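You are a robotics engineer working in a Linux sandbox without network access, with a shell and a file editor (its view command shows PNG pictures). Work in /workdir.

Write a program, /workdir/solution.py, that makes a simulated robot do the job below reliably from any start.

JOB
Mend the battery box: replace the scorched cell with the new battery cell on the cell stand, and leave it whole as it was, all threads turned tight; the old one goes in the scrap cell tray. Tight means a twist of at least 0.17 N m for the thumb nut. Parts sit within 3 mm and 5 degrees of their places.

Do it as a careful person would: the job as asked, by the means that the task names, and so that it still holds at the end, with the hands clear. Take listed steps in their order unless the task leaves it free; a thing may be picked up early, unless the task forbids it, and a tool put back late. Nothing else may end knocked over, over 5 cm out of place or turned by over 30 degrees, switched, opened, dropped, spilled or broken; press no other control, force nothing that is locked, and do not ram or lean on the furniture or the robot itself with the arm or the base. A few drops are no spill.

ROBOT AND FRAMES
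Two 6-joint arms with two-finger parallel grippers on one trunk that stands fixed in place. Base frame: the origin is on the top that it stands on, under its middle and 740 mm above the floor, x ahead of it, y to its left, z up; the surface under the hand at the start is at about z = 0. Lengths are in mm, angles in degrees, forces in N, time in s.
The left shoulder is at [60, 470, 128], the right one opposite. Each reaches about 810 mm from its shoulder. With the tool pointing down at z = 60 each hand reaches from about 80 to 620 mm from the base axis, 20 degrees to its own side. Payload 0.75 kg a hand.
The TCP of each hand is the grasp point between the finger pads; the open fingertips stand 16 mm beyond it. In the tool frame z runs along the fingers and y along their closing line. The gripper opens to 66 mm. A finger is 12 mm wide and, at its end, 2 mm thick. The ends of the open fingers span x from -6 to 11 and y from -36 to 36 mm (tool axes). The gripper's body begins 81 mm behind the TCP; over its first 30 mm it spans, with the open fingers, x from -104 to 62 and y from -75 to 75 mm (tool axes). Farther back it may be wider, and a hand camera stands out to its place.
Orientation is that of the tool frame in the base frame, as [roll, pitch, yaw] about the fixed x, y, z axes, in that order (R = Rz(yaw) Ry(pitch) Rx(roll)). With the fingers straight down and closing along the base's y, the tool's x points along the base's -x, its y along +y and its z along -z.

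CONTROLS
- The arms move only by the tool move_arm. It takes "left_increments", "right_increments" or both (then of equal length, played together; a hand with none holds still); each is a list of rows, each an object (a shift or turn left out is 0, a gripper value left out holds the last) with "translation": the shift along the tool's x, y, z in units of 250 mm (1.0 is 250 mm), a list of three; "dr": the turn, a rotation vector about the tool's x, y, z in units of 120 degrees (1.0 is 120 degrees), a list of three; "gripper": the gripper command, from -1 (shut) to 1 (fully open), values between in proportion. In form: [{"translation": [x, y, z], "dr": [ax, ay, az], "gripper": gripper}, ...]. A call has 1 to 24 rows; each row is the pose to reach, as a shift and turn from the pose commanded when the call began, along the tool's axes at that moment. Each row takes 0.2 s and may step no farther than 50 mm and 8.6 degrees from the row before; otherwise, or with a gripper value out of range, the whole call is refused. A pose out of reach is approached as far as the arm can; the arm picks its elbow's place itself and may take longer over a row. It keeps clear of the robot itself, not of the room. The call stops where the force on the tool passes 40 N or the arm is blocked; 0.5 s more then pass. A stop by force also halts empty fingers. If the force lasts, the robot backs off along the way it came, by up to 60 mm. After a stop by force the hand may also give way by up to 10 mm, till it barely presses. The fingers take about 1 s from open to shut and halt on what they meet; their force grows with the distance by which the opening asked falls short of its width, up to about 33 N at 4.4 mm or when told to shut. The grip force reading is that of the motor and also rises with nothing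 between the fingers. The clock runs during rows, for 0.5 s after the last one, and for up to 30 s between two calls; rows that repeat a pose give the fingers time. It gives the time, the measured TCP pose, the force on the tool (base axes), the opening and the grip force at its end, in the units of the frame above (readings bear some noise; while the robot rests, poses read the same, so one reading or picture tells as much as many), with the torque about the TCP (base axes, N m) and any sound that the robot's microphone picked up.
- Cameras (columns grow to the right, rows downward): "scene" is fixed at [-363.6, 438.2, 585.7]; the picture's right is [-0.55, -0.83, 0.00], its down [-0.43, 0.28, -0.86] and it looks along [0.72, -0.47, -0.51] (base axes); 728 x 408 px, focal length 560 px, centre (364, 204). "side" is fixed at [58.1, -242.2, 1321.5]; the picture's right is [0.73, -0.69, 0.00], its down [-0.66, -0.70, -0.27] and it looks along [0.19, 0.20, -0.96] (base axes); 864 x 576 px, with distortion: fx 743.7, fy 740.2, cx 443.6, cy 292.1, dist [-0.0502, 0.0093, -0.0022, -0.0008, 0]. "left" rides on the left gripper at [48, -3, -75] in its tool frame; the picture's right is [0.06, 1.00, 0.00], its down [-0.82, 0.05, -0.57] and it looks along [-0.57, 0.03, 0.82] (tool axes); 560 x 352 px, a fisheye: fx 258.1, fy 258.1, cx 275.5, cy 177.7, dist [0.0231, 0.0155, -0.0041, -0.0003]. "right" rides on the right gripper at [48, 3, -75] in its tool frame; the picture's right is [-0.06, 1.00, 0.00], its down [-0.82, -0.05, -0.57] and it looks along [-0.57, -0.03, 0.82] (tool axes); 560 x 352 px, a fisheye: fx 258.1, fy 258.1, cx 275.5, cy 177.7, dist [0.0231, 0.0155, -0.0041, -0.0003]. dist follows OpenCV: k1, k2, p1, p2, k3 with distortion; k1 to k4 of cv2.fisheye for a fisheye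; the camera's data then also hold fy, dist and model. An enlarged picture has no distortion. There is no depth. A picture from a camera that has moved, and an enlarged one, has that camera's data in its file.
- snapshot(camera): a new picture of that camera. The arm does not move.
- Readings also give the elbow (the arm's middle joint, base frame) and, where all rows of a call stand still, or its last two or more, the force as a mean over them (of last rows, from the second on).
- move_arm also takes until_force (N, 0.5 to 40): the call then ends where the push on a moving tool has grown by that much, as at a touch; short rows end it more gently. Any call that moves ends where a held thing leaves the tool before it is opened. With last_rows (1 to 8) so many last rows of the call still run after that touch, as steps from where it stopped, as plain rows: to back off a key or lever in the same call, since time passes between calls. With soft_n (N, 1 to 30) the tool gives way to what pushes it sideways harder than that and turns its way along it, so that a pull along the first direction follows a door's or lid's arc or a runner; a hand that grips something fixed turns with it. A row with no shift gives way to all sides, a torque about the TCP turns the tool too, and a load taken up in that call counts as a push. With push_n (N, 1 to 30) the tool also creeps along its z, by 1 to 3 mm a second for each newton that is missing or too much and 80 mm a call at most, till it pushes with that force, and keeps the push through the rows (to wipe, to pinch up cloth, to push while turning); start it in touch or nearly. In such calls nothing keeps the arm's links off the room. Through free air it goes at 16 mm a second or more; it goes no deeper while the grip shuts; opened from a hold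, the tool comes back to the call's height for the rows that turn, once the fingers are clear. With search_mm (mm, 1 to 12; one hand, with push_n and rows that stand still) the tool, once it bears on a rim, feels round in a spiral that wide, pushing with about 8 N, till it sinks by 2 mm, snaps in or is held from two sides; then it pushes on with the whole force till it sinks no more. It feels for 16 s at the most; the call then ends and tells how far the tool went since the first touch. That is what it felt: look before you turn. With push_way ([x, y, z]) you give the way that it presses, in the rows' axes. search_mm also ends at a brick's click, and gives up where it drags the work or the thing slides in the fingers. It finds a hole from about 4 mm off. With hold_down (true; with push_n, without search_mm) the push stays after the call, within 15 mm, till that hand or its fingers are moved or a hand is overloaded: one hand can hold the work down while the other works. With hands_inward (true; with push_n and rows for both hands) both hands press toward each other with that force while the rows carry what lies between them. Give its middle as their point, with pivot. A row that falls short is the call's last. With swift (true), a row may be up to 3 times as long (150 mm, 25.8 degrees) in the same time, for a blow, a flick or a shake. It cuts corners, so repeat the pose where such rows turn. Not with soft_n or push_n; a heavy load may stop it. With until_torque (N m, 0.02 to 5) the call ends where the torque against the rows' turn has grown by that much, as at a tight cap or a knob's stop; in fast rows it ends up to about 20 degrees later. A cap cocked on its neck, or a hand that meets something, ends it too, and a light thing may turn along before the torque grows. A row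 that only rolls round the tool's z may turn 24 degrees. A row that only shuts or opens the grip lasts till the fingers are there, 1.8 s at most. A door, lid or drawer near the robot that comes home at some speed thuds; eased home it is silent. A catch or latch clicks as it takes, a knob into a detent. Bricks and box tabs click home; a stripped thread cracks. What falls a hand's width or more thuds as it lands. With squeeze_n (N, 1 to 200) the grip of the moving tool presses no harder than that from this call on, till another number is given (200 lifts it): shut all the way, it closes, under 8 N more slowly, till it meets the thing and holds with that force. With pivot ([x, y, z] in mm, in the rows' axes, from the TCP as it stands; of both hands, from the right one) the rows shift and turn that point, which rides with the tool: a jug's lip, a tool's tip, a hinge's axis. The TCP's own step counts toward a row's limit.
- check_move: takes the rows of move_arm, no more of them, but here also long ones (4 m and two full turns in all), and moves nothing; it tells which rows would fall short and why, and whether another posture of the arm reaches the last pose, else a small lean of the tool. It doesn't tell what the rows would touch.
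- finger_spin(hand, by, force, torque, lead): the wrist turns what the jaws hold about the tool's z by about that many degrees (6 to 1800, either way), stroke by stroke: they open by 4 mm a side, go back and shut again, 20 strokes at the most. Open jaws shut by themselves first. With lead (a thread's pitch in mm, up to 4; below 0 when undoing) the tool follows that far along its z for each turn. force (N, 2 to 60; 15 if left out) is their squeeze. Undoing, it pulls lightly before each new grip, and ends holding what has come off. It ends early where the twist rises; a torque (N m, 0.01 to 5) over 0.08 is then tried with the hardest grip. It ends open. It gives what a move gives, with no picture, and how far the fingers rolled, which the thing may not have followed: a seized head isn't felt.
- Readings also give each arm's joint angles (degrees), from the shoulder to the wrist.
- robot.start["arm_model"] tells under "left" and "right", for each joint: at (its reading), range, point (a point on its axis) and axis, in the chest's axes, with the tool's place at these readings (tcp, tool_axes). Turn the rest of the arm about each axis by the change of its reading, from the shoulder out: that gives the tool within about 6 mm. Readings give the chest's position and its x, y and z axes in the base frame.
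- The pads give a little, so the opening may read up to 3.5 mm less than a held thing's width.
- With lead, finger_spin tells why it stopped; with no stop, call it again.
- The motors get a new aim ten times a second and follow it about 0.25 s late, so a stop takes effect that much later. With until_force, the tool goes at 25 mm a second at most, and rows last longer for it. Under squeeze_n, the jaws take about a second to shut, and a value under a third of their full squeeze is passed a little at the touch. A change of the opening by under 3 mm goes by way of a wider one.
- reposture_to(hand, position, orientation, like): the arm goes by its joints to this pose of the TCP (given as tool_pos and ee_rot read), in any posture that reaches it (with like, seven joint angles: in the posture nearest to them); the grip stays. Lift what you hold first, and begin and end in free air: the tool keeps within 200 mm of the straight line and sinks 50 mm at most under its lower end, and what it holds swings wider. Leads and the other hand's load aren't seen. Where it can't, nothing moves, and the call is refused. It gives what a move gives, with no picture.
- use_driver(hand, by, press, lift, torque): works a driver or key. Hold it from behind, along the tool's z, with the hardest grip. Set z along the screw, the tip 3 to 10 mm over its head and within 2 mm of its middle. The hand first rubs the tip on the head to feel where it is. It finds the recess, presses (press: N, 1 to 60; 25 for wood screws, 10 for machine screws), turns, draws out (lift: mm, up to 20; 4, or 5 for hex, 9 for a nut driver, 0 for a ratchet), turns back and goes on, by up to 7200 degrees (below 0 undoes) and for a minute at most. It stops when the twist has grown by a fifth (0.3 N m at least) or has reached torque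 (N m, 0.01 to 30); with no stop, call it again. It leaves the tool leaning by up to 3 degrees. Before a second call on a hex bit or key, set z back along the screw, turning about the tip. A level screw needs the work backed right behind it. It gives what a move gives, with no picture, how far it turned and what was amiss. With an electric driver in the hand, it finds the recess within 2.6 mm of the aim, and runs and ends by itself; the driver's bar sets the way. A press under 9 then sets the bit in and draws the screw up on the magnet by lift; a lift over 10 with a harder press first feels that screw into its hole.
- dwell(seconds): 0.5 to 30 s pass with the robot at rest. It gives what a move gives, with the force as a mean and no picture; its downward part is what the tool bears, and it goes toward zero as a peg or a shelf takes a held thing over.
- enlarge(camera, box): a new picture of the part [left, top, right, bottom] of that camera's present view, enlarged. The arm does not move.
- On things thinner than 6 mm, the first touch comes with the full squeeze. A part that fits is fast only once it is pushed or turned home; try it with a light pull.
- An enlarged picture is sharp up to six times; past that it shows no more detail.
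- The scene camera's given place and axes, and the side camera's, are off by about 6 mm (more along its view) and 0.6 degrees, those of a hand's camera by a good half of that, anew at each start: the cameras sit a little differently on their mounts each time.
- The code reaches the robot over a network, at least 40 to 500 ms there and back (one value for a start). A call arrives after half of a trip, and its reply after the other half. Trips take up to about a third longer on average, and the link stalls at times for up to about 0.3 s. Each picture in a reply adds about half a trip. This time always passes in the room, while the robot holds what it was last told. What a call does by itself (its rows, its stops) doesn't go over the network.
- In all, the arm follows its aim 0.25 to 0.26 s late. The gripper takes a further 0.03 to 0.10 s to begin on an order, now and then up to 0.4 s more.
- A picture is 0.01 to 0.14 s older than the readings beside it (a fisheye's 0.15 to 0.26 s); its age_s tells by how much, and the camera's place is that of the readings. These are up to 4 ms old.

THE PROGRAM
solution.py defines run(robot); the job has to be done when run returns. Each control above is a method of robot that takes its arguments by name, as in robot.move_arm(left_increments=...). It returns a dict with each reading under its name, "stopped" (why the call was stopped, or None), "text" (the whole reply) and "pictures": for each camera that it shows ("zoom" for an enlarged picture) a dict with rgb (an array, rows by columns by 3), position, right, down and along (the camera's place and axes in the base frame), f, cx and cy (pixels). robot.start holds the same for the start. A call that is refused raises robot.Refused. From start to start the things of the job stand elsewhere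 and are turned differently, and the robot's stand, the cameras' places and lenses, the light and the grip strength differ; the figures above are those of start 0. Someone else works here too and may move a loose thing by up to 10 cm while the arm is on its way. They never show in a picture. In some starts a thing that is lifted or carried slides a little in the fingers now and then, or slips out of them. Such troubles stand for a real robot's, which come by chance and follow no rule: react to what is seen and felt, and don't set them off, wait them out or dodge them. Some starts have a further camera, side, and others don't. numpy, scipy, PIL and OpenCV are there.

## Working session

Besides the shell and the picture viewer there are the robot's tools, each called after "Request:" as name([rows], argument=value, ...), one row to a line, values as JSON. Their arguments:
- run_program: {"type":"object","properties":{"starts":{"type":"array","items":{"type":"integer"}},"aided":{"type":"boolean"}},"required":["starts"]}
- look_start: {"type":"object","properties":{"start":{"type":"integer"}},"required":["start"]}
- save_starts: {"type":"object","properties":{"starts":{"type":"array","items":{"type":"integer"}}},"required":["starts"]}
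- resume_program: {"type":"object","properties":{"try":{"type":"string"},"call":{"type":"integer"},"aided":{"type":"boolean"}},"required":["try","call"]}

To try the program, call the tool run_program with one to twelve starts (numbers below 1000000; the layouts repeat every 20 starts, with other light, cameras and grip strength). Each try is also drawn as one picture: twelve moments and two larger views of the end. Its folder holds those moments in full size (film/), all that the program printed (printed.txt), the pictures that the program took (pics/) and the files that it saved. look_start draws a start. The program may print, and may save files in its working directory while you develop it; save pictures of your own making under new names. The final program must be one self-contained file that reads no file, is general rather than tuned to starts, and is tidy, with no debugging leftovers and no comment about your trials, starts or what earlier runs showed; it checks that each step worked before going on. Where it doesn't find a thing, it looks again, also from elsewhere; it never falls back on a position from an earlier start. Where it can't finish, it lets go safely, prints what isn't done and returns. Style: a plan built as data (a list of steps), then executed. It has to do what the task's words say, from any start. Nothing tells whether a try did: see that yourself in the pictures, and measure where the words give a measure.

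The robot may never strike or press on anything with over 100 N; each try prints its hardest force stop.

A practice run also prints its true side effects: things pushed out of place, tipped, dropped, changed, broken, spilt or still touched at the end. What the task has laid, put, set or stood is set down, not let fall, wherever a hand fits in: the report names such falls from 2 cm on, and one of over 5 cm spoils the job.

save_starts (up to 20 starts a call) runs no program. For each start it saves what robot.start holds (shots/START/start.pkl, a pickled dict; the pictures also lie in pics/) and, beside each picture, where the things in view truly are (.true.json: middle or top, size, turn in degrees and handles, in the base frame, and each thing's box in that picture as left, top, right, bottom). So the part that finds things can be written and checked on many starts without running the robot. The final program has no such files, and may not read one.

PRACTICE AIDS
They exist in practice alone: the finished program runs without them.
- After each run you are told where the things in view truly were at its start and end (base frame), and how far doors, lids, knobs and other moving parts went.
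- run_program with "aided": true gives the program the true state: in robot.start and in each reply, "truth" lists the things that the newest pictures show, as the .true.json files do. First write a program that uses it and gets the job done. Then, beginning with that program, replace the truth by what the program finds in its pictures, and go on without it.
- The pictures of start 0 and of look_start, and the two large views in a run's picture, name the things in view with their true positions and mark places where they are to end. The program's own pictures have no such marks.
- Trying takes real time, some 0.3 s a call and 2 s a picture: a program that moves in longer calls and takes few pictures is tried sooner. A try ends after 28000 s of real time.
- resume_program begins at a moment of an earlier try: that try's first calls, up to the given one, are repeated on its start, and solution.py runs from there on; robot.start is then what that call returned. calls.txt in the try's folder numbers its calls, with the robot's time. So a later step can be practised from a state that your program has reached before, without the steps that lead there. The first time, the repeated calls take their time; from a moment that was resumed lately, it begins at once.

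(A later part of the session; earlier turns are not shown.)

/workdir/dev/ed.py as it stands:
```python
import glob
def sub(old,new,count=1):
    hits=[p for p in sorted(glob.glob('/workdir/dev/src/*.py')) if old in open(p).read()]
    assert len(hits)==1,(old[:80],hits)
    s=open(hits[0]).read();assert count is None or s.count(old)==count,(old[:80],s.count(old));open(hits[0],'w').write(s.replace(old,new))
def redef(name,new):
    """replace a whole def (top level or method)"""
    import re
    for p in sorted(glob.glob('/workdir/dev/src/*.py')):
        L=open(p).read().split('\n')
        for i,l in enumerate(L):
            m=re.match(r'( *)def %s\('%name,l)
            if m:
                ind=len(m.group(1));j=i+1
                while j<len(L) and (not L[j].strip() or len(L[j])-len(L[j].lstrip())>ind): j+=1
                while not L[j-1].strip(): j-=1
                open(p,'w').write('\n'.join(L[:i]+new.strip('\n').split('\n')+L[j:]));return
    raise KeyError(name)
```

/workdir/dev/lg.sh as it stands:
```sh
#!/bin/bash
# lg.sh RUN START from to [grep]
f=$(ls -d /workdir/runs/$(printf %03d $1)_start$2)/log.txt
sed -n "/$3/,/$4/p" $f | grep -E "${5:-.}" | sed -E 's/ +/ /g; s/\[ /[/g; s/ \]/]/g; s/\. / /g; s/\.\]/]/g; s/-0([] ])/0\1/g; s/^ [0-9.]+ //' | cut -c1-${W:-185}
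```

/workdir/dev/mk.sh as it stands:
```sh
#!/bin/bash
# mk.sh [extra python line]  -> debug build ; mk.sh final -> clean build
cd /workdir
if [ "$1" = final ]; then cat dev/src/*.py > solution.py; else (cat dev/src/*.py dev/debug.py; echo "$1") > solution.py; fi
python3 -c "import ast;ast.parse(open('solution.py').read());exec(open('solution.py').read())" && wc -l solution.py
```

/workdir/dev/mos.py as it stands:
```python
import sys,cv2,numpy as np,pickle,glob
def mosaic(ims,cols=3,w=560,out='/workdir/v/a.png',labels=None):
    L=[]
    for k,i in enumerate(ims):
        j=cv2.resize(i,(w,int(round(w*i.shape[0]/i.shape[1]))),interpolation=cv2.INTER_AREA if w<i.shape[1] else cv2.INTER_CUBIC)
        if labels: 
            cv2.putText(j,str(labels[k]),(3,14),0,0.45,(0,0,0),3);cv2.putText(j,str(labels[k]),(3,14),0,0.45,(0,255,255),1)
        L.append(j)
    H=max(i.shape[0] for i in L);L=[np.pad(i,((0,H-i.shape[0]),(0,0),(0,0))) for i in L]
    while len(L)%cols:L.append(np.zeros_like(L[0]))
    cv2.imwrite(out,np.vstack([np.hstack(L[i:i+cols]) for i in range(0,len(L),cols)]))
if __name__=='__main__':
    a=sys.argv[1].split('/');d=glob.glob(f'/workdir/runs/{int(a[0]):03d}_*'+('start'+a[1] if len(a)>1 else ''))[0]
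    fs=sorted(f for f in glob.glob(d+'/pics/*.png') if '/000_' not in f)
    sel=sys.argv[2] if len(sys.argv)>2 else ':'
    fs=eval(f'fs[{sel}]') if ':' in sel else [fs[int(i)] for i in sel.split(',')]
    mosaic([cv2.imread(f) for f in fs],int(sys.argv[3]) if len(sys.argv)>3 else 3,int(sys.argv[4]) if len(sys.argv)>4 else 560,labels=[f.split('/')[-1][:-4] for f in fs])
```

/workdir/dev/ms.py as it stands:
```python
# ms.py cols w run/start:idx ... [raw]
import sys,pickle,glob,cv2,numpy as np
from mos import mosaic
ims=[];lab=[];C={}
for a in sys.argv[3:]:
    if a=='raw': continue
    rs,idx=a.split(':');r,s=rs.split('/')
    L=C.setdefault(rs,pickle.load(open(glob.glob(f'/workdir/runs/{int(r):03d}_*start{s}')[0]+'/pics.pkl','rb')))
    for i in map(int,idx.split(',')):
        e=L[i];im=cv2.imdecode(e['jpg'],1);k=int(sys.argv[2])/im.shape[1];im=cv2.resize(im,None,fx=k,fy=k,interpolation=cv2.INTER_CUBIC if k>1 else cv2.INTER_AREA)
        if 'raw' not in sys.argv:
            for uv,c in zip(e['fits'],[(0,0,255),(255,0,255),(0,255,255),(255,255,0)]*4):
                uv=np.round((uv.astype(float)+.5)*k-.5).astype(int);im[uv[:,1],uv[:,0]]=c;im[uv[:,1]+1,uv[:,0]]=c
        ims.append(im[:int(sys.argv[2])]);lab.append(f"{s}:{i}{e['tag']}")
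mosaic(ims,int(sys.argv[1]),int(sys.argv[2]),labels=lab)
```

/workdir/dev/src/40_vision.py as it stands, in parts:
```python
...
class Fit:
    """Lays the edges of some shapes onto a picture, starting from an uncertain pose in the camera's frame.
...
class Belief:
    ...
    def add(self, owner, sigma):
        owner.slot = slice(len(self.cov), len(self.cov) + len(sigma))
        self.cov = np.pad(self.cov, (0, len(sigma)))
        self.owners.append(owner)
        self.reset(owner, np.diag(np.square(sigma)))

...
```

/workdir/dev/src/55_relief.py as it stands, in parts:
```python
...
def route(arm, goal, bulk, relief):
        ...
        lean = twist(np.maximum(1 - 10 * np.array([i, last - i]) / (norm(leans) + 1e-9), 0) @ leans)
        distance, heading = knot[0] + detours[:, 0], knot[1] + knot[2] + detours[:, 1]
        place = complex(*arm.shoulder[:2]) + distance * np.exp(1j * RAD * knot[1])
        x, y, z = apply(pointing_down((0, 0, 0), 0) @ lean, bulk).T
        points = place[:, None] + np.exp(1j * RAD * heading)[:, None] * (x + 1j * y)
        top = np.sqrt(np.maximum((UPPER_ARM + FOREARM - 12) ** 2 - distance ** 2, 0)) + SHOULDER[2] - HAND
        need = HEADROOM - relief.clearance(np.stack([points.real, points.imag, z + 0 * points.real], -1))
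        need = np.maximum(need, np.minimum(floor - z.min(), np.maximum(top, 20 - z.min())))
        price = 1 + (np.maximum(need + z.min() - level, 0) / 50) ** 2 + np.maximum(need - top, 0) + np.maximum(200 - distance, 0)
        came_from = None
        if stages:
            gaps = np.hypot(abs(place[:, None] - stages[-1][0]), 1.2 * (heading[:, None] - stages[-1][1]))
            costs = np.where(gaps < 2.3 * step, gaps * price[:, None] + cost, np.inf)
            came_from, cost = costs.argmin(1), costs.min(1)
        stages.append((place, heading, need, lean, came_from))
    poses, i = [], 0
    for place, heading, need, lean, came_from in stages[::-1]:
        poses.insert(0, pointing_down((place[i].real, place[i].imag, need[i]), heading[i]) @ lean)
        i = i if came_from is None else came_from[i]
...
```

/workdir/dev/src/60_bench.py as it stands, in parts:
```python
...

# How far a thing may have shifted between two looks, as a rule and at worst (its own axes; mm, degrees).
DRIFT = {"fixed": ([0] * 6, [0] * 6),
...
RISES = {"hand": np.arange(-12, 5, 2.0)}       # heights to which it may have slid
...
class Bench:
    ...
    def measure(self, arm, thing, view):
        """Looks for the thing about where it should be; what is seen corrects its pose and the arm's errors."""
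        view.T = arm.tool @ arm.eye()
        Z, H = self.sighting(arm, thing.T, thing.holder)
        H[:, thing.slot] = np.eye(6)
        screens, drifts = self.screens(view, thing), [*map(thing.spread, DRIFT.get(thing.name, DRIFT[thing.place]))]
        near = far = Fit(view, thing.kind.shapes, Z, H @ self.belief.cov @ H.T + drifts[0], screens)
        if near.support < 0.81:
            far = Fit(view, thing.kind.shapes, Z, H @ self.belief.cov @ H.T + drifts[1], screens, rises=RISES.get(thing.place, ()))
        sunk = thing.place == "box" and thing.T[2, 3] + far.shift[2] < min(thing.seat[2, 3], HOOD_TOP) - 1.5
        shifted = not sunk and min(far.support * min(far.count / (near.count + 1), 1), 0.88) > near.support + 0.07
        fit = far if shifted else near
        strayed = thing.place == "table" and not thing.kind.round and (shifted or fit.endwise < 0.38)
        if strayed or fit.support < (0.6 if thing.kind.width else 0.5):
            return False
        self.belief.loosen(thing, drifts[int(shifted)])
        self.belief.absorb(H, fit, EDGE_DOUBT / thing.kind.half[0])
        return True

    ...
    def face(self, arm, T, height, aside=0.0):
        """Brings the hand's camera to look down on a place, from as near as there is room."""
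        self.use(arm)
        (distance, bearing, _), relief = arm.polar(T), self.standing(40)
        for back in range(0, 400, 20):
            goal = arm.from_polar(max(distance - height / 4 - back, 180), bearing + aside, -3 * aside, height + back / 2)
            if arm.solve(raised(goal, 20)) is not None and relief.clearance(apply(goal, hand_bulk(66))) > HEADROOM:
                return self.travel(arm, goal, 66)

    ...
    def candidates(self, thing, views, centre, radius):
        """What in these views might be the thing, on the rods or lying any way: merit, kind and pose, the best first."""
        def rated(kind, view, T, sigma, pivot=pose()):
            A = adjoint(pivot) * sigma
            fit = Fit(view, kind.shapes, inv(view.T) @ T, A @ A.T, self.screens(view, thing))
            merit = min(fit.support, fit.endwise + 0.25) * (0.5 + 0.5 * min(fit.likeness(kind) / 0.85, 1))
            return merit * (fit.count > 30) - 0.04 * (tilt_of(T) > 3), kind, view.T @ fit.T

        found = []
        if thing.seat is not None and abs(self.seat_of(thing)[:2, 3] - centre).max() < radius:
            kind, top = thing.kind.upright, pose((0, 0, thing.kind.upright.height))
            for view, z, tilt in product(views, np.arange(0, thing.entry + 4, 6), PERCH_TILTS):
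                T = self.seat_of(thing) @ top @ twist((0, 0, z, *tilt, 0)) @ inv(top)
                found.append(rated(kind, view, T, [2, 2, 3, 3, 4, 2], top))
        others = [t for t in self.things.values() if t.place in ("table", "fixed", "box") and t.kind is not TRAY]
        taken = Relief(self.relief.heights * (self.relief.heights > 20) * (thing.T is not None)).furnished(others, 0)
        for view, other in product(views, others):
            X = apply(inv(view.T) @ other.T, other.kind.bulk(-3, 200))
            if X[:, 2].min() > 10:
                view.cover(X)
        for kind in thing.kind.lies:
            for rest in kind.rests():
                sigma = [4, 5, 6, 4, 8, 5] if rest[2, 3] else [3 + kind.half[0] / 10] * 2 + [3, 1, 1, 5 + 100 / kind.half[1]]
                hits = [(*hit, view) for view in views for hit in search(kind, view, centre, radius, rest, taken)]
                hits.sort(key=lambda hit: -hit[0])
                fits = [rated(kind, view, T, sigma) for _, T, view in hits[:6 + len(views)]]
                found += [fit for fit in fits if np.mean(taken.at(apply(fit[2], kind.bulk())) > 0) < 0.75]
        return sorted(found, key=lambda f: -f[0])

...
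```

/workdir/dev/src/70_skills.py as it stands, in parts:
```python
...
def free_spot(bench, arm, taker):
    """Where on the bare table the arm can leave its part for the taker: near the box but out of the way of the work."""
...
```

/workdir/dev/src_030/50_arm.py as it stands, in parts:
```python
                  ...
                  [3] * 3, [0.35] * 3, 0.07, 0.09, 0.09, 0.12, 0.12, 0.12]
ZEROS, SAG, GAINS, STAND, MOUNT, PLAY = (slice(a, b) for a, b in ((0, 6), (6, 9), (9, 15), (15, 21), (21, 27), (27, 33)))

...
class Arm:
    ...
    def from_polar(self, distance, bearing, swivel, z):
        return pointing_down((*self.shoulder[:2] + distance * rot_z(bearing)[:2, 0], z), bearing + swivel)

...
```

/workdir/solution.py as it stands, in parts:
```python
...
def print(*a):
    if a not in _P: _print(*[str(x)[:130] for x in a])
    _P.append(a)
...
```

```bash
cd /workdir/dev; ./mk.sh final; python3 - <<'E'
import re,ast,collections
s=open('/workdir/solution.py').read();t=ast.parse(s);c=collections.Counter(re.findall(r'[A-Za-z_]\w*',s))
names=set()
for n in ast.walk(t):
    if isinstance(n,(ast.FunctionDef,ast.ClassDef)): names.add(n.name)
    if isinstance(n,ast.Name) and isinstance(n.ctx,ast.Store): names.add(n.id)
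    if isinstance(n,ast.Attribute) and isinstance(n.ctx,ast.Store): names.add(n.attr)
    if isinstance(n,ast.arg): names.add(n.arg)
print([n for n in names if c[n]<2])
for f in ast.walk(t):
    if isinstance(f,ast.FunctionDef):
        L={n.id for n in ast.walk(f) if isinstance(n,ast.Name) and isinstance(n.ctx,ast.Load)}
        S={n.id for n in ast.walk(f) if isinstance(n,ast.Name) and isinstance(n.ctx,ast.Store)}|{a.arg for a in f.args.args}
        u=S-L-{'_','self'}
        if u: print(f.name,u)
print([(i+1,len(l)) for i,l in enumerate(s.splitlines()) if len(l)>120])
E
cat src/20_shapes.py; sed -n '75,/^class Belief/p' src/40_vision.py
```

```text
1779 solution.py
[]
edges {'eye'}
edges {'eye'}
edges {'step', 'eye'}
[(581, 121), (915, 129), (1049, 131), (1105, 121), (1129, 121), (1150, 125)]
# ---------------------------------------------------------------- shapes
# Each shape gives points and tangents along its edges, and the span over which rays run inside it.

def segment(a, b, step):
    a, b = np.array(a, float), np.array(b, float)
    n = max(int(norm(b - a) / step), 1)
    return a + np.outer((np.arange(n) + 0.5) / n, b - a), np.tile((b - a) / norm(b - a), (n, 1))


class Line:
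    solid = False

    def __init__(self, a, b):
        self.a, self.b = a, b

    def edges(self, eye, step):
        return [segment(self.a, self.b, step / 2)]


class Block:
    """An upright box; a rectangular mark if it has no height."""

    def __init__(self, half_x, half_y, z0, z1=None, x=0.0, y=0.0):
        self.solid = z1 is not None
        self.lo = np.array([x - half_x, y - half_y, z0])
        self.hi = np.array([x + half_x, y + half_y, z1 if self.solid else z0])

    def edges(self, eye, step):
        (x0, y0, z0), (x1, y1, z1) = self.lo, self.hi
        c = [(x0, y0), (x1, y0), (x1, y1), (x0, y1)]
        out = [segment((*c[i], z), (*c[i - 1], z), step) for z in (z1, z0)[:1 + self.solid] for i in range(4)]
        return out + [segment((*p, z0), (*p, z1), step) for p in c if z1 - z0 > 3]

    def span(self, eye, D, shrink):
        a, b = (self.lo + shrink - eye) / D, (self.hi - shrink - eye) / D
        return np.minimum(a, b).max(1), np.maximum(a, b).min(1)


class Screen(Block):
    """A box that hides things but whose own edges are too faint to go by."""

    def edges(self, eye, step):
        return []


class Round:
    """An upright cylinder; a circular mark if it has no height."""

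    def __init__(self, r, z0, z1=None, x=0.0, y=0.0):
        self.solid = z1 is not None
        self.r, self.z0, self.z1, self.c = r, z0, z1 if self.solid else z0, np.array([x, y])

    def edges(self, eye, step):
        a = np.linspace(0, 2 * np.pi, max(16, int(10 * self.r / step)), endpoint=False)
        ring = self.c + self.r * np.c_[np.cos(a), np.sin(a)]
        out = [(np.c_[ring, 0 * a + z], np.c_[-np.sin(a), np.cos(a), 0 * a])
               for z in (self.z1, self.z0)[:1 + self.solid]]
        e = eye[:2] - self.c
        if self.z1 - self.z0 > 3 and norm(e) > self.r:
            for side in (-1, 1):
                b = np.arctan2(e[1], e[0]) + side * np.arccos(self.r / norm(e))
                p = self.c + self.r * np.array([np.cos(b), np.sin(b)])
                out.append(segment((*p, self.z0), (*p, self.z1), step))
        return out

    def span(self, eye, D, shrink):
        e = eye[:2] - self.c
        A, B = (D[:, :2] ** 2).sum(1), D[:, :2] @ e
        root = np.sqrt(np.maximum(B * B - A * (e @ e - (self.r - shrink) ** 2), 0))
        a, b = (self.z0 + shrink - eye[2]) / D[:, 2], (self.z1 - shrink - eye[2]) / D[:, 2]
        return np.maximum((-B - root) / A, np.minimum(a, b)), np.minimum((root - B) / A, np.maximum(a, b))


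class Turned:
    """A shape in the pose T."""

    def __init__(self, shape, T):
        self.shape, self.solid, self.T = shape, shape.solid, T

    def edges(self, eye, step):
        return [(apply(self.T, P), D @ self.T[:3, :3].T) for P, D in self.shape.edges(apply(inv(self.T), eye), step)]

    def span(self, eye, D, shrink):
        return self.shape.span(apply(inv(self.T), eye), D @ self.T[:3, :3], shrink)


def outline(shapes, eye, step):
    parts = [edge for shape in shapes for edge in shape.edges(eye, step)]
    return np.vstack([p for p, _ in parts]), np.vstack([d for _, d in parts])


def hidden(shapes, eye, P, shrink=0.08):
    """Which of the points lie behind one of the shapes as seen from the eye."""
    D = P - eye
    D = np.where(abs(D) < 1e-9, 1e-9, D)
    out = np.zeros(len(P), bool)
    for shape in shapes:
        if shape.solid:
            t0, t1 = shape.span(eye, D, shrink)
            out |= (t0 < t1) & (t0 < 1) & (t1 > 0)
    return out


        mid = r[:, 1:-1]
        peaks = (mid >= r[:, :-2]) & (mid > r[:, 2:])
        merit = peaks * mid / (mid + 5) * np.exp(-0.5 * (1.3 * offsets[1:-1] / reach) ** 2)
        k, i = np.arange(len(r)), merit.argmax(1) + 1
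        a, b, c = r[k, i - 1], r[k, i], r[k, i + 1]
        distance = offsets[i] + 0.25 * np.clip((a - c) / np.minimum(a - 2 * b + c, -1e-6), -1, 1)
        return distance, np.where((merit.max(1) > 0) & (b > 1.5), b / (b + 4), 0)


def search(kind, view, centre, radius, rest=np.eye(4), taken=None, count=6, step=4.0):
    """The likeliest poses of a part that rests on the green table, by its colour, each with a score up to 1."""
    spots, ring = apply(rest, kind.spots).round(), kind.ring(9)
    n, pad = int(radius / step), int(norm(ring).max() / step) + 2
    line = step * np.arange(-n - pad, n + pad + 1)

    def plan_view(colour, z):
        points = lattice(centre[0] + line, centre[1] + line, [z]).reshape(len(line), len(line), 3)
        return np.array(view.probe(colour, apply(inv(view.T), points)), np.float32)

    def share(layers, points, yaw, least_seen):
        cells = pad + np.round(points @ rot_z(yaw).T / step).astype(int)
        seen, match = sum(layers[p[2]][:, i:i + 2 * n + 1, j:j + 2 * n + 1] for p, (i, j, _) in zip(points, cells))
        return match / np.maximum(seen, least_seen * len(points))

    body = {z: plan_view(kind.colour, z) for z in set(spots[:, 2])}
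    ground = {0: np.max([plan_view(colour, 0) for colour in kind.upright.ground], 0)}
    yaws = [0] if kind.round else np.arange(0, 360 if rest[2, 3] else kind.period, 7.5) - 90
    scores = np.array([share(body, spots, yaw, 0.8) * share(ground, ring, yaw, 0.6) for yaw in yaws])
    if taken:
        middles = centre + lattice(line[pad:-pad], line[pad:-pad]).reshape(2 * n + 1, 2 * n + 1, 2)
        scores *= np.where(taken.at(middles) > 0, 0.5, 1)
    found = []
    while len(found) < count and scores.max() > 0.2:
        k, i, j = np.unravel_index(scores.argmax(), scores.shape)
        found.append((scores[k, i, j], flat(centre[0] + line[pad + i], centre[1] + line[pad + j], yaws[k]) @ rest))
        scores[np.arange(k - 3, k + 4) % len(yaws), max(i - 4, 0):i + 5, max(j - 4, 0):j + 5] = 0
    return found


class Fit:
    """Lays the edges of some shapes onto a picture, starting from an uncertain pose in the camera's frame.

    shift is the twist from that pose to the one found and info what the edges alone know of it. support is the
    share of the visible edge points that lie on an edge of the picture, endwise that share for edges across y."""

    def __init__(self, view, shapes, start, cov, screens=(), step=None, rises=()):
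        self.view, self.shapes, self.start, self.screens = view, shapes, start, screens
        self.step = step or max(1.0, 4 * start[2, 3] / view.f)
        self.cov = cov + 1e-6 * np.eye(6)
        self.prior = np.linalg.inv(self.cov)
        self.shift, self.info, self.support, self.endwise, self.count = np.zeros(6), np.zeros((6, 6)), 0.0, 0.0, 0
        P, D = self.visible(start)
        guesses = self.guesses(P, D) + [np.array([0, 0, z, 0, 0, 0]) for z in rises] if len(P) >= 12 else []
        results = [r for r in map(self.refine, guesses) if r]
        if results:
            self.ray = P.mean(0) - inv(start)[:3, 3]
            _, self.shift, self.info, self.support, self.endwise, self.count = max(results, key=lambda r: r[0])
        self.T = start @ twist(self.shift)

    def unscreened(self, X):
        keep = np.ones(len(X), bool)
        for shapes, S in self.screens:
            keep &= ~hidden(shapes, inv(S)[:3, 3], apply(inv(S), X))
        return keep

    def likeness(self, kind):
        """How much of what was found has the colour of this kind of part."""
        X = apply(self.T, kind.spots)
        seen, match = self.view.probe(kind.colour, X[self.unscreened(X)])
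        return (match.sum() + 0.5) / (seen.sum() + 1)

    def visible(self, T):
        eye = inv(T)[:3, 3]
        P, D = outline(self.shapes, eye, self.step)
        X = apply(T, P)
        keep = (X[:, 2] > 10) & self.view.shows(self.view.pixels(X))
        P, D = P[keep], D[keep]
        keep = ~hidden(self.shapes, eye, P) & self.unscreened(apply(self.start, P))
        return P[keep], D[keep]

    def project(self, T, P, D):
        """Pixels, edge normals, and how a twist of the shapes moves the pixels."""
        X = apply(T, P)
        lens = np.zeros((len(P), 2, 3))
        lens[:, 0, 0] = lens[:, 1, 1] = 1
        lens[:, :, 2] = -X[:, :2] / X[:, 2:]
        lens = (lens * (self.view.f / X[:, 2])[:, None, None]) @ T[:3, :3]
        t = np.einsum("nij,nj->ni", lens, D)
        n = np.c_[-t[:, 1], t[:, 0]] / (norm(t)[:, None] + 1e-9)
        J = np.concatenate([lens, RAD * np.cross(P[:, None], lens)], 2)
        return self.view.pixels(X), n, J, np.minimum(norm(t) * self.step / 3, 1)

    def guesses(self, P, D):
        """The best few twists on a grid over the three ways in which the outline is least sure."""
        pick = slice(None, None, max(1, len(P) // 130))
        uv, n, J, share = self.project(self.start, P[pick], D[pick])
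        root = np.linalg.cholesky(self.cov)
        _, spread, ways = np.linalg.svd(np.einsum("ni,nij->nj", n, J) @ root / np.sqrt(len(uv)), full_matrices=False)
        counts = np.minimum(np.round(3.2 * spread[:3] / 1.6), [22, 16, 5]).astype(int)
        axes = [np.arange(-c, c + 1) * 3.2 / max(c, 1) for c in counts]
        grid = np.stack(np.meshgrid(*axes), -1).reshape(-1, 3)
        grid = grid[norm(grid) < 3.6]
        twists = grid @ ways[:3] @ root.T
        r = self.view.contrast(uv + np.einsum("nij,kj->kni", J, twists, optimize=True), n[None])
        score = (r / (r + 5)) @ share / share.sum() * (1 - 0.012 * norm(grid) ** 2)
        found = [np.zeros(6)]
        while len(found) < 4 and score.max() > 0:
            best = score.argmax()
            if grid[best].any():
                found.append(twists[best])
            score[norm((grid - grid[best]) * spread[:3]) < 3.5] = 0
        return found

    def refine(self, x):
        for i, reach in enumerate((6, 5, 4, 4, 3, 3, 2, 2, 1.5)):
            T = self.start @ twist(x)
            if i % 3 == 0:
                P, D = self.visible(T)
                if len(P) < 12:
                    return None
            uv, n, J, share = self.project(T, P, D)
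            J = np.einsum("ni,nij->nj", n, J)
            distance, strength = self.view.nearest_edges(uv, n, reach)
            dx = np.zeros(6)
            for _ in range(4):
                weight = share * strength / (1 + ((distance - J @ dx) / (0.3 * reach)) ** 2) / (0.7 * reach) ** 2
                info = J.T @ (J * weight[:, None])
                dx = np.linalg.solve(info + self.prior, J.T @ (weight * distance) - self.prior @ x)
            x = untwist(twist(x) @ twist(dx))
        on_edge, across = (abs(distance - J @ dx) < 1.2) & (strength > 0), share * (abs(D[:, 1]) < 0.7)
        merit = share @ (on_edge * strength) / share.sum() - 0.003 * x @ self.prior @ x
        return merit, x, info, share @ on_edge / share.sum(), (across @ on_edge + 3) / (across.sum() + 3), len(P)


# ---------------------------------------------------------------- what is known, and how surely

class Belief:
```

```bash
cd /workdir/dev; cat > /tmp/e.py <<'E'
from ed import *
sub('''ZEROS, SAG, GAINS, STAND, MOUNT, PLAY = (slice(a, b) for a, b in ((0, 6), (6, 9), (9, 15), (15, 21), (21, 27), (27, 33)))''',
'''ZEROS, SAG, GAINS, STAND, MOUNT, PLAY = map(slice, (0, 6, 9, 15, 21, 27), (6, 9, 15, 21, 27, 33))''')
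sub('''        price = 1 + (np.maximum(need + z.min() - level, 0) / 50) ** 2 + np.maximum(need - top, 0) + np.maximum(200 - distance, 0)
''','''        price = 1 + (np.maximum(need + z.min() - level, 0) / 50) ** 2
        price += np.maximum(need - top, 0) + np.maximum(200 - distance, 0)
''')
sub('''        near = far = Fit(view, thing.kind.shapes, Z, H @ self.belief.cov @ H.T + drifts[0], screens)
        if near.support < 0.81:
            far = Fit(view, thing.kind.shapes, Z, H @ self.belief.cov @ H.T + drifts[1], screens, rises=RISES.get(thing.place, ()))
''','''        doubt = H @ self.belief.cov @ H.T
        near = far = Fit(view, thing.kind.shapes, Z, doubt + drifts[0], screens)
        if near.support < 0.81:
            far = Fit(view, thing.kind.shapes, Z, doubt + drifts[1], screens, rises=RISES.get(thing.place, ()))
''')
sub('''            goal = arm.from_polar(max(distance - height / 4 - back, 180), bearing + aside, -3 * aside, height + back / 2)
''','''            span = max(distance - height / 4 - back, 180)
            goal = arm.from_polar(span, bearing + aside, -3 * aside, height + back / 2)
''')
sub('''"""What in these views might be the thing, on the rods or lying any way: merit, kind and pose, the best first."""''',
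'''"""What in these views might be the thing, on the rods or lying any way: merit, kind and pose, best first."""''')
sub('''                sigma = [4, 5, 6, 4, 8, 5] if rest[2, 3] else [3 + kind.half[0] / 10] * 2 + [3, 1, 1, 5 + 100 / kind.half[1]]
''','''                shift, turn = 3 + kind.half[0] / 10, 5 + 100 / kind.half[1]
                sigma = [4, 5, 6, 4, 8, 5] if rest[2, 3] else [shift, shift, 3, 1, 1, turn]
''')
sub('''# How far a thing may have shifted between two looks, as a rule and at worst (its own axes; mm, degrees).''',
'''# How far a thing may have shifted between two looks, by its name or else its place: as a rule and at worst.''')
E
PYTHONPATH=. python3 /tmp/e.py; ./mk.sh ""
```

```text
1888 solution.py
```

Request:
run_program(starts=[419,512,501,502,505,508,509,514,517,504,518,507], aided=true)

```text
start 419: the program ran to its end; ended at 1728 s after 1015 calls; force stops 0; side effects: none; picture: runs/032_start419/film.png
truly, at the start (base frame, mm): battery cell middle [180.0, -323.0, 33.0], turned 27.0 degrees; battery hood middle [310.0, -90.0, 63.0], turned -90.0 degrees; thumb nut middle [310.0, -24.0, 109.0], turned -90.0 degrees; thumb nut middle [310.0, -156.0, 109.0], turned -90.0 degrees; scrap cell tray top [290.0, 240.0, 3.0], turned -90.0 degrees; cell carrier middle [310.0, -90.0, 60.0], turned -90.0 degrees; cell stand middle [250.0, -330.0, 9.0], turned -90.0 degrees; scrap cell tray middle [290.0, 240.0, 15.0], turned -90.0 degrees; battery box leaflet middle [590.0, 22.0, 133.0], turned -82.0 degrees; steel weight middle [35.0, 110.0, 10.0], turned -92.0 degrees
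truly, at the end (base frame, mm): battery cell middle [310.0, -113.0, 45.0], turned 66.0 degrees; battery hood middle [310.0, -89.0, 63.0], turned -90.0 degrees; thumb nut middle [311.0, -24.0, 109.0], turned -42.0 degrees; thumb nut middle [310.0, -156.0, 109.0], turned -21.0 degrees; scorched cell middle [290.0, 240.0, 37.0], turned -50.0 degrees; scrap cell tray top [290.0, 240.0, 3.0], turned -90.0 degrees; cell stand middle [250.0, -330.0, 9.0], turned -90.0 degrees; scrap cell tray middle [290.0, 240.0, 15.0], turned -90.0 degrees
Done: the cell is replaced, the box closed and both nuts are tight.
t 1727.7 calls 1015 pics 158

start 512: the program ran to its end; ended at 1545 s after 1023 calls; force stops 0; side effects: none; picture: runs/032_start512/film.png
truly, at the start (base frame, mm): battery cell middle [339.0, -268.0, 33.0], turned -19.0 degrees; battery hood middle [310.0, -90.0, 63.0], turned -90.0 degrees; thumb nut middle [310.0, -24.0, 109.0], turned -90.0 degrees; thumb nut middle [310.0, -156.0, 109.0], turned -90.0 degrees; scrap cell tray top [290.0, 240.0, 3.0], turned -90.0 degrees; cell carrier middle [310.0, -90.0, 60.0], turned -90.0 degrees; scrap cell tray middle [290.0, 240.0, 15.0], turned -90.0 degrees; cell stand middle [250.0, -330.0, 9.0], turned -90.0 degrees; battery box leaflet middle [541.0, -213.0, 133.0], turned -72.0 degrees; steel weight middle [35.0, 110.0, 10.0], turned -92.0 degrees
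truly, at the end (base frame, mm): battery cell middle [310.0, -113.0, 45.0], turned 19.0 degrees; battery hood middle [310.0, -89.0, 63.0], turned -90.0 degrees; thumb nut middle [311.0, -24.0, 109.0], turned -23.0 degrees; thumb nut middle [309.0, -156.0, 109.0], turned -16.0 degrees; scorched cell middle [290.0, 239.0, 37.0], turned -50.0 degrees; scrap cell tray top [290.0, 240.0, 3.0], turned -90.0 degrees; cell stand middle [250.0, -330.0, 9.0], turned -90.0 degrees; scrap cell tray middle [290.0, 240.0, 15.0], turned -90.0 degrees; battery box leaflet middle [541.0, -213.0, 133.0], turned -72.0 degrees
take off the hood: the hood has slipped out of the fingers
Done: the cell is replaced, the box closed and both nuts are tight.
t 1545.4 calls 1023 pics 166

start 501: the program ran to its end; ended at 1654 s after 965 calls; force stops 0; side effects: none; picture: runs/032_start501/film.png
truly, at the start (base frame, mm): battery cell middle [180.0, -132.0, 33.0], turned -143.0 degrees; battery hood middle [260.0, -40.0, 63.0], turned -90.0 degrees; thumb nut middle [260.0, 26.0, 109.0], turned -90.0 degrees; thumb nut middle [260.0, -106.0, 109.0], turned -90.0 degrees; scrap cell tray top [240.0, 290.0, 3.0], turned -90.0 degrees; battery box leaflet middle [496.0, 84.0, 133.0], turned -86.0 degrees; cell carrier middle [260.0, -40.0, 60.0], turned -90.0 degrees; scrap cell tray middle [240.0, 290.0, 15.0], turned -90.0 degrees; cell stand middle [200.0, -280.0, 9.0], turned -90.0 degrees; steel weight middle [-15.0, 160.0, 10.0], turned -92.0 degrees
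truly, at the end (base frame, mm): battery cell middle [260.0, -62.0, 45.0], turned -124.0 degrees; battery hood middle [259.0, -40.0, 63.0], turned -90.0 degrees; thumb nut middle [261.0, 26.0, 109.0], turned -12.0 degrees; thumb nut middle [259.0, -106.0, 109.0], turned -17.0 degrees; scorched cell middle [239.0, 288.0, 37.0], turned -90.0 degrees; scrap cell tray top [240.0, 290.0, 3.0], turned -90.0 degrees; scrap cell tray middle [240.0, 290.0, 15.0], turned -90.0 degrees; cell stand middle [200.0, -280.0, 9.0], turned -90.0 degrees
Done: the cell is replaced, the box closed and both nuts are tight.
t 1653.4 calls 965 pics 154

start 502: the program ran to its end; ended at 1807 s after 987 calls; force stops 0; side effects: none; picture: runs/032_start502/film.png
truly, at the start (base frame, mm): battery cell middle [178.0, -207.0, 33.0], turned -66.0 degrees; battery hood middle [310.0, 10.0, 63.0], turned -90.0 degrees; thumb nut middle [310.0, 76.0, 109.0], turned -90.0 degrees; thumb nut middle [310.0, -56.0, 109.0], turned -90.0 degrees; scrap cell tray top [290.0, 340.0, 3.0], turned -90.0 degrees; battery box leaflet middle [499.0, -124.0, 133.0], turned -84.0 degrees; cell carrier middle [310.0, 10.0, 60.0], turned -90.0 degrees; cell stand middle [250.0, -230.0, 9.0], turned -90.0 degrees; scrap cell tray middle [290.0, 340.0, 15.0], turned -90.0 degrees; steel weight middle [35.0, 210.0, 10.0], turned -92.0 degrees
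truly, at the end (base frame, mm): battery cell middle [310.0, -13.0, 45.0], turned -46.0 degrees; battery hood middle [310.0, 9.0, 63.0], turned -91.0 degrees; thumb nut middle [310.0, 76.0, 109.0], turned -16.0 degrees; thumb nut middle [310.0, -56.0, 109.0], turned 158.0 degrees; scorched cell middle [289.0, 340.0, 37.0], turned -30.0 degrees; scrap cell tray top [290.0, 340.0, 3.0], turned -90.0 degrees; scrap cell tray middle [290.0, 340.0, 15.0], turned -90.0 degrees; cell stand middle [250.0, -230.0, 9.0], turned -90.0 degrees
Done: the cell is replaced, the box closed and both nuts are tight.
t 1807.1 calls 987 pics 157

start 505: the program ran to its end; ended at 1493 s after 964 calls; force stops 0; side effects: none; picture: runs/032_start505/film.png
truly, at the start (base frame, mm): battery cell middle [115.0, -69.0, 33.0], turned -177.0 degrees; battery hood middle [210.0, -90.0, 63.0], turned -90.0 degrees; thumb nut middle [210.0, -24.0, 109.0], turned -90.0 degrees; thumb nut middle [210.0, -156.0, 109.0], turned -90.0 degrees; scrap cell tray top [190.0, 240.0, 3.0], turned -90.0 degrees; battery box leaflet middle [417.0, -230.0, 133.0], turned -110.0 degrees; cell carrier middle [210.0, -90.0, 60.0], turned -90.0 degrees; scrap cell tray middle [190.0, 240.0, 15.0], turned -90.0 degrees; cell stand middle [150.0, -330.0, 9.0], turned -90.0 degrees
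truly, at the end (base frame, mm): battery cell middle [210.0, -113.0, 45.0], turned -157.0 degrees; battery hood middle [209.0, -90.0, 63.0], turned -90.0 degrees; thumb nut middle [211.0, -24.0, 109.0], turned -14.0 degrees; thumb nut middle [209.0, -156.0, 109.0], turned -19.0 degrees; scorched cell middle [190.0, 241.0, 37.0], turned -109.0 degrees; scrap cell tray top [190.0, 240.0, 3.0], turned -90.0 degrees; cell stand middle [150.0, -330.0, 9.0], turned -90.0 degrees; battery box leaflet middle [417.0, -230.0, 133.0], turned -110.0 degrees; scrap cell tray middle [190.0, 240.0, 15.0], turned -90.0 degrees
Done: the cell is replaced, the box closed and both nuts are tight.
t 1492.9 calls 964 pics 154

start 508: the program ran to its end; ended at 1570 s after 986 calls; force stops 0; side effects: none; picture: runs/032_start508/film.png
truly, at the start (base frame, mm): battery cell middle [233.0, -103.0, 33.0], turned 39.0 degrees; battery hood middle [110.0, -40.0, 63.0], turned -90.0 degrees; thumb nut middle [110.0, 26.0, 109.0], turned -90.0 degrees; thumb nut middle [110.0, -106.0, 109.0], turned -90.0 degrees; scrap cell tray top [90.0, 290.0, 3.0], turned -90.0 degrees; battery box leaflet middle [373.0, -171.0, 133.0], turned -92.0 degrees; cell carrier middle [110.0, -40.0, 60.0], turned -90.0 degrees; scrap cell tray middle [90.0, 290.0, 15.0], turned -90.0 degrees
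truly, at the end (base frame, mm): battery cell middle [109.0, -63.0, 45.0], turned -33.0 degrees; battery hood middle [110.0, -40.0, 63.0], turned -90.0 degrees; thumb nut middle [111.0, 26.0, 109.0], turned 113.0 degrees; thumb nut middle [109.0, -106.0, 109.0], turned 19.0 degrees; scorched cell middle [90.0, 288.0, 37.0], turned -90.0 degrees; scrap cell tray top [90.0, 290.0, 3.0], turned -90.0 degrees; battery box leaflet middle [373.0, -171.0, 133.0], turned -92.0 degrees; scrap cell tray middle [90.0, 290.0, 15.0], turned -90.0 degrees; cell stand middle [50.0, -280.0, 9.0], turned -90.0 degrees
truly, parts that move: window handle turns from 0 (shut) to 90 (open) degrees: 0 at the start, 0 to 0 on the way, 0 at the end
put back the spacer: the spacer is not seen where it should be
Done: the cell is replaced, the box closed and both nuts are tight.
t 1570.3 calls 986 pics 156

start 509: the program ran to its end; ended at 268 s after 190 calls; force stops 0; side effects: none; picture: runs/032_start509/film.png
truly, at the start (base frame, mm): battery cell middle [335.0, -53.0, 33.0], turned 150.0 degrees; battery hood middle [210.0, -90.0, 63.0], turned -90.0 degrees; thumb nut middle [210.0, -24.0, 109.0], turned -90.0 degrees; thumb nut middle [210.0, -156.0, 109.0], turned -90.0 degrees; scrap cell tray top [190.0, 240.0, 3.0], turned -90.0 degrees; cell stand middle [150.0, -330.0, 9.0], turned -90.0 degrees; cell carrier middle [210.0, -90.0, 60.0], turned -90.0 degrees; battery box leaflet middle [506.0, -58.0, 133.0], turned -96.0 degrees; scrap cell tray middle [190.0, 240.0, 15.0], turned -90.0 degrees; fan yoke middle [355.0, 845.0, 56.0], turned -90.0 degrees
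truly, at the end (base frame, mm): battery cell middle [335.0, -53.0, 33.0], turned 150.0 degrees; battery hood middle [210.0, -90.0, 63.0], turned -90.0 degrees; thumb nut middle [210.0, -24.0, 109.0], turned -90.0 degrees; thumb nut middle [210.0, -156.0, 109.0], turned -90.0 degrees; scrap cell tray top [190.0, 240.0, 3.0], turned -90.0 degrees; cell stand middle [150.0, -330.0, 9.0], turned -90.0 degrees; scrap cell tray middle [190.0, 240.0, 15.0], turned -90.0 degrees
look over the table: the left fingers are not seen
Not done: look over the table; set the hands true by the box; find the new cell and the scrap tray; take off the left thumb nut; take off th
t 268.3 calls 190 pics 69

start 514: the program ran to its end; ended at 1598 s after 985 calls; force stops 0; side effects: none; picture: runs/032_start514/film.png
truly, at the start (base frame, mm): battery cell middle [289.0, -27.0, 33.0], turned -6.0 degrees; battery hood middle [160.0, -40.0, 63.0], turned -90.0 degrees; thumb nut middle [160.0, 26.0, 109.0], turned -90.0 degrees; thumb nut middle [160.0, -106.0, 109.0], turned -90.0 degrees; scrap cell tray top [140.0, 290.0, 3.0], turned -90.0 degrees; battery box leaflet middle [449.0, -86.0, 133.0], turned -90.0 degrees; cell carrier middle [160.0, -40.0, 60.0], turned -90.0 degrees; cell stand middle [100.0, -280.0, 9.0], turned -90.0 degrees; scrap cell tray middle [140.0, 290.0, 15.0], turned -90.0 degrees
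truly, at the end (base frame, mm): battery cell middle [160.0, -63.0, 45.0], turned 33.0 degrees; battery hood middle [159.0, -39.0, 63.0], turned -90.0 degrees; thumb nut middle [160.0, 26.0, 109.0], turned -21.0 degrees; thumb nut middle [160.0, -106.0, 109.0], turned -16.0 degrees; scorched cell middle [140.0, 289.0, 37.0], turned -70.0 degrees; scrap cell tray top [140.0, 290.0, 3.0], turned -90.0 degrees; scrap cell tray middle [140.0, 290.0, 15.0], turned -90.0 degrees; cell stand middle [100.0, -280.0, 9.0], turned -90.0 degrees
put back the board: the board does not sit in its place
Done: the cell is replaced, the box closed and both nuts are tight.
t 1598.0 calls 985 pics 155

start 517: the program ran to its end; ended at 1848 s after 1044 calls; force stops 0; side effects: none; picture: runs/032_start517/film.png
truly, at the start (base frame, mm): battery cell middle [55.0, -125.0, 33.0], turned -149.0 degrees; battery hood middle [210.0, -90.0, 63.0], turned -90.0 degrees; thumb nut middle [210.0, -24.0, 109.0], turned -90.0 degrees; thumb nut middle [210.0, -156.0, 109.0], turned -90.0 degrees; scrap cell tray top [190.0, 240.0, 3.0], turned -90.0 degrees; battery box leaflet middle [409.0, -169.0, 133.0], turned -103.0 degrees; cell carrier middle [210.0, -90.0, 60.0], turned -90.0 degrees; scrap cell tray middle [190.0, 240.0, 15.0], turned -90.0 degrees; cell stand middle [150.0, -330.0, 9.0], turned -90.0 degrees; steel weight middle [-65.0, 110.0, 10.0], turned -92.0 degrees
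truly, at the end (base frame, mm): battery cell middle [210.0, -112.0, 45.0], turned -147.0 degrees; battery hood middle [210.0, -89.0, 63.0], turned -90.0 degrees; thumb nut middle [211.0, -24.0, 109.0], turned -20.0 degrees; thumb nut middle [210.0, -156.0, 109.0], turned -68.0 degrees; scorched cell middle [191.0, 240.0, 37.0], turned -69.0 degrees; scrap cell tray top [190.0, 240.0, 3.0], turned -90.0 degrees; cell stand middle [150.0, -330.0, 9.0], turned -90.0 degrees; scrap cell tray middle [190.0, 240.0, 15.0], turned -90.0 degrees; battery box leaflet middle [409.0, -169.0, 133.0], turned -103.0 degrees
put back the contact bar: the bar is not seen where it should be
Done: the cell is replaced, the box closed and both nuts are tight.
t 1847.5 calls 1044 pics 165

start 504: the program ran to its end; ended at 654 s after 360 calls; force stops 0; side effects: none; picture: runs/032_start504/film.png
truly, at the start (base frame, mm): battery cell middle [227.0, -236.0, 33.0], turned -121.0 degrees; battery hood middle [160.0, -90.0, 63.0], turned -90.0 degrees; thumb nut middle [160.0, -24.0, 109.0], turned -90.0 degrees; thumb nut middle [160.0, -156.0, 109.0], turned -90.0 degrees; scrap cell tray top [140.0, 240.0, 3.0], turned -90.0 degrees; battery box leaflet middle [382.0, -170.0, 133.0], turned -91.0 degrees; cell stand middle [100.0, -330.0, 9.0], turned -90.0 degrees; cell carrier middle [160.0, -90.0, 60.0], turned -90.0 degrees; scrap cell tray middle [140.0, 240.0, 15.0], turned -90.0 degrees; fan yoke middle [305.0, 845.0, 56.0], turned -90.0 degrees
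truly, at the end (base frame, mm): battery cell middle [160.0, -44.0, 45.0], turned -90.0 degrees; battery cell middle [160.0, -68.0, 45.0], turned -90.0 degrees; battery cell middle [160.0, -91.0, 45.0], turned -90.0 degrees; battery cell middle [227.0, -236.0, 33.0], turned -121.0 degrees; battery cell middle [160.0, -137.0, 45.0], turned -90.0 degrees; cell spacer middle [160.0, -91.0, 74.0], turned -90.0 degrees; contact bar middle [316.0, -592.0, 4.0], turned -60.0 degrees; protection board middle [335.0, -485.0, 5.0], turned -61.0 degrees; battery hood middle [-80.0, -219.0, 39.0], turned -91.0 degrees; thumb nut middle [49.0, -171.0, 8.0], turned 76.0 degrees; thumb nut middle [-10.0, -170.0, 8.0], turned 56.0 degrees; scorched cell middle [160.0, -114.0, 45.0], turned -90.0 degrees; scrap cell tray top [140.0, 240.0, 3.0], turned -90.0 degrees; cell stand middle [100.0, -330.0, 9.0], turned -90.0 degrees; battery box leaflet middle [382.0, -170.0, 133.0], turned -91.0 degrees; scrap cell tray middle [140.0, 240.0, 15.0], turned -90.0 degrees
take off the spacer: the right hand does not reach [ 262. -458.  106.]
Not done: take off the spacer; tell which cell is scorched; put the scorched cell in the scrap tray; put in the new cell; put back the space
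t 654.0 calls 360 pics 68

start 518: the program ran to its end; ended at 1824 s after 967 calls; force stops 0; side effects: none; picture: runs/032_start518/film.png
truly, at the start (base frame, mm): battery cell middle [180.0, -148.0, 33.0], turned 8.0 degrees; battery hood middle [210.0, 10.0, 63.0], turned -90.0 degrees; thumb nut middle [210.0, 76.0, 109.0], turned -90.0 degrees; thumb nut middle [210.0, -56.0, 109.0], turned -90.0 degrees; scrap cell tray top [309.0, 50.0, 3.0], turned -94.0 degrees; battery box leaflet middle [501.0, 65.0, 133.0], turned -85.0 degrees; scrap cell tray middle [309.0, 50.0, 15.0], turned -94.0 degrees; cell carrier middle [210.0, 10.0, 60.0], turned -90.0 degrees; cell stand middle [150.0, -230.0, 9.0], turned -90.0 degrees
truly, at the end (base frame, mm): battery cell middle [210.0, -12.0, 45.0], turned 31.0 degrees; battery hood middle [210.0, 10.0, 63.0], turned -91.0 degrees; thumb nut middle [211.0, 76.0, 109.0], turned -21.0 degrees; thumb nut middle [209.0, -56.0, 109.0], turned -25.0 degrees; scorched cell middle [310.0, 48.0, 37.0], turned -54.0 degrees; scrap cell tray top [309.0, 50.0, 3.0], turned -94.0 degrees; cell stand middle [150.0, -230.0, 9.0], turned -90.0 degrees
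take off the hood: the hood has slipped out of the fingers
Done: the cell is replaced, the box closed and both nuts are tight.
t 1824.1 calls 967 pics 157

start 507: the program ran to its end; ended at 1590 s after 1024 calls; force stops 0; side effects: none; picture: runs/032_start507/film.png
truly, at the start (base frame, mm): battery cell middle [53.0, -131.0, 33.0], turned 78.0 degrees; battery hood middle [160.0, -90.0, 63.0], turned -90.0 degrees; thumb nut middle [160.0, -24.0, 109.0], turned -90.0 degrees; thumb nut middle [160.0, -156.0, 109.0], turned -90.0 degrees; scrap cell tray top [140.0, 240.0, 3.0], turned -90.0 degrees; battery box leaflet middle [360.0, -179.0, 133.0], turned -74.0 degrees; cell carrier middle [160.0, -90.0, 60.0], turned -90.0 degrees; scrap cell tray middle [140.0, 240.0, 15.0], turned -90.0 degrees; cell stand middle [100.0, -330.0, 9.0], turned -90.0 degrees
truly, at the end (base frame, mm): battery cell middle [159.0, -112.0, 45.0], turned 80.0 degrees; battery hood middle [161.0, -89.0, 63.0], turned -91.0 degrees; thumb nut middle [160.0, -24.0, 109.0], turned -39.0 degrees; thumb nut middle [160.0, -156.0, 109.0], turned -18.0 degrees; scorched cell middle [140.0, 238.0, 37.0], turned 131.0 degrees; scrap cell tray top [140.0, 240.0, 3.0], turned -90.0 degrees; battery box leaflet middle [360.0, -179.0, 133.0], turned -74.0 degrees; cell stand middle [100.0, -330.0, 9.0], turned -90.0 degrees; scrap cell tray middle [140.0, 240.0, 15.0], turned -90.0 degrees
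tighten the right thumb nut: the right nut is not tight yet
Done: the cell is replaced, the box closed and both nuts are tight.
t 1590.4 calls 1024 pics 156
```

```bash
cd /workdir/dev; python3 ms.py 3 520 32/509:13,14,3 ; W=170 ./lg.sh 32 504 "take off the spacer" "xxx" | sed -n '14,40p'
```

```text
c354 > draw_out right spacer
c354 > straddle right spacer
c354 mv r [164.1 -110.5 142] h91 err [154.8 -484.5 -95.7] F-5.2 o43.7 top 142 
c354 TROUBLE the right hand does not reach [262 -458 106]
c354 > draw_out right spacer
c354 > straddle right spacer
c354 mv r [164.1 -110.5 142] h91 err [154.8 -484.5 -95.7] F-5.2 o43.7 top 142 
c354 TROUBLE the right hand does not reach [262 -458 106]
c354 > draw_out right spacer
c354 > straddle right spacer
c354 mv r [164.1 -110.5 142] h91 err [154.8 -484.5 -95.7] F-5.2 o43.7 top 142 
c354 TROUBLE the right hand does not reach [262 -458 106]
c354 == set down what is held cpu 84
c354 == open the hands cpu 84
c356 == take the hands clear cpu 84
c357 mv r [318.9 -594.9 80.4] h120 err [-0.1 0.7 0.2] F-6.0 o55.9 
c359 mv r [269.2 -451.7 312] h5 err [-2.3 -0.3 -0.2] F-6.1 o55.9 top 312 
c360 mv l [269.2 451.7 312] h-5 err [-1.5 1.7 3.2] F4.6 o66.0 
```

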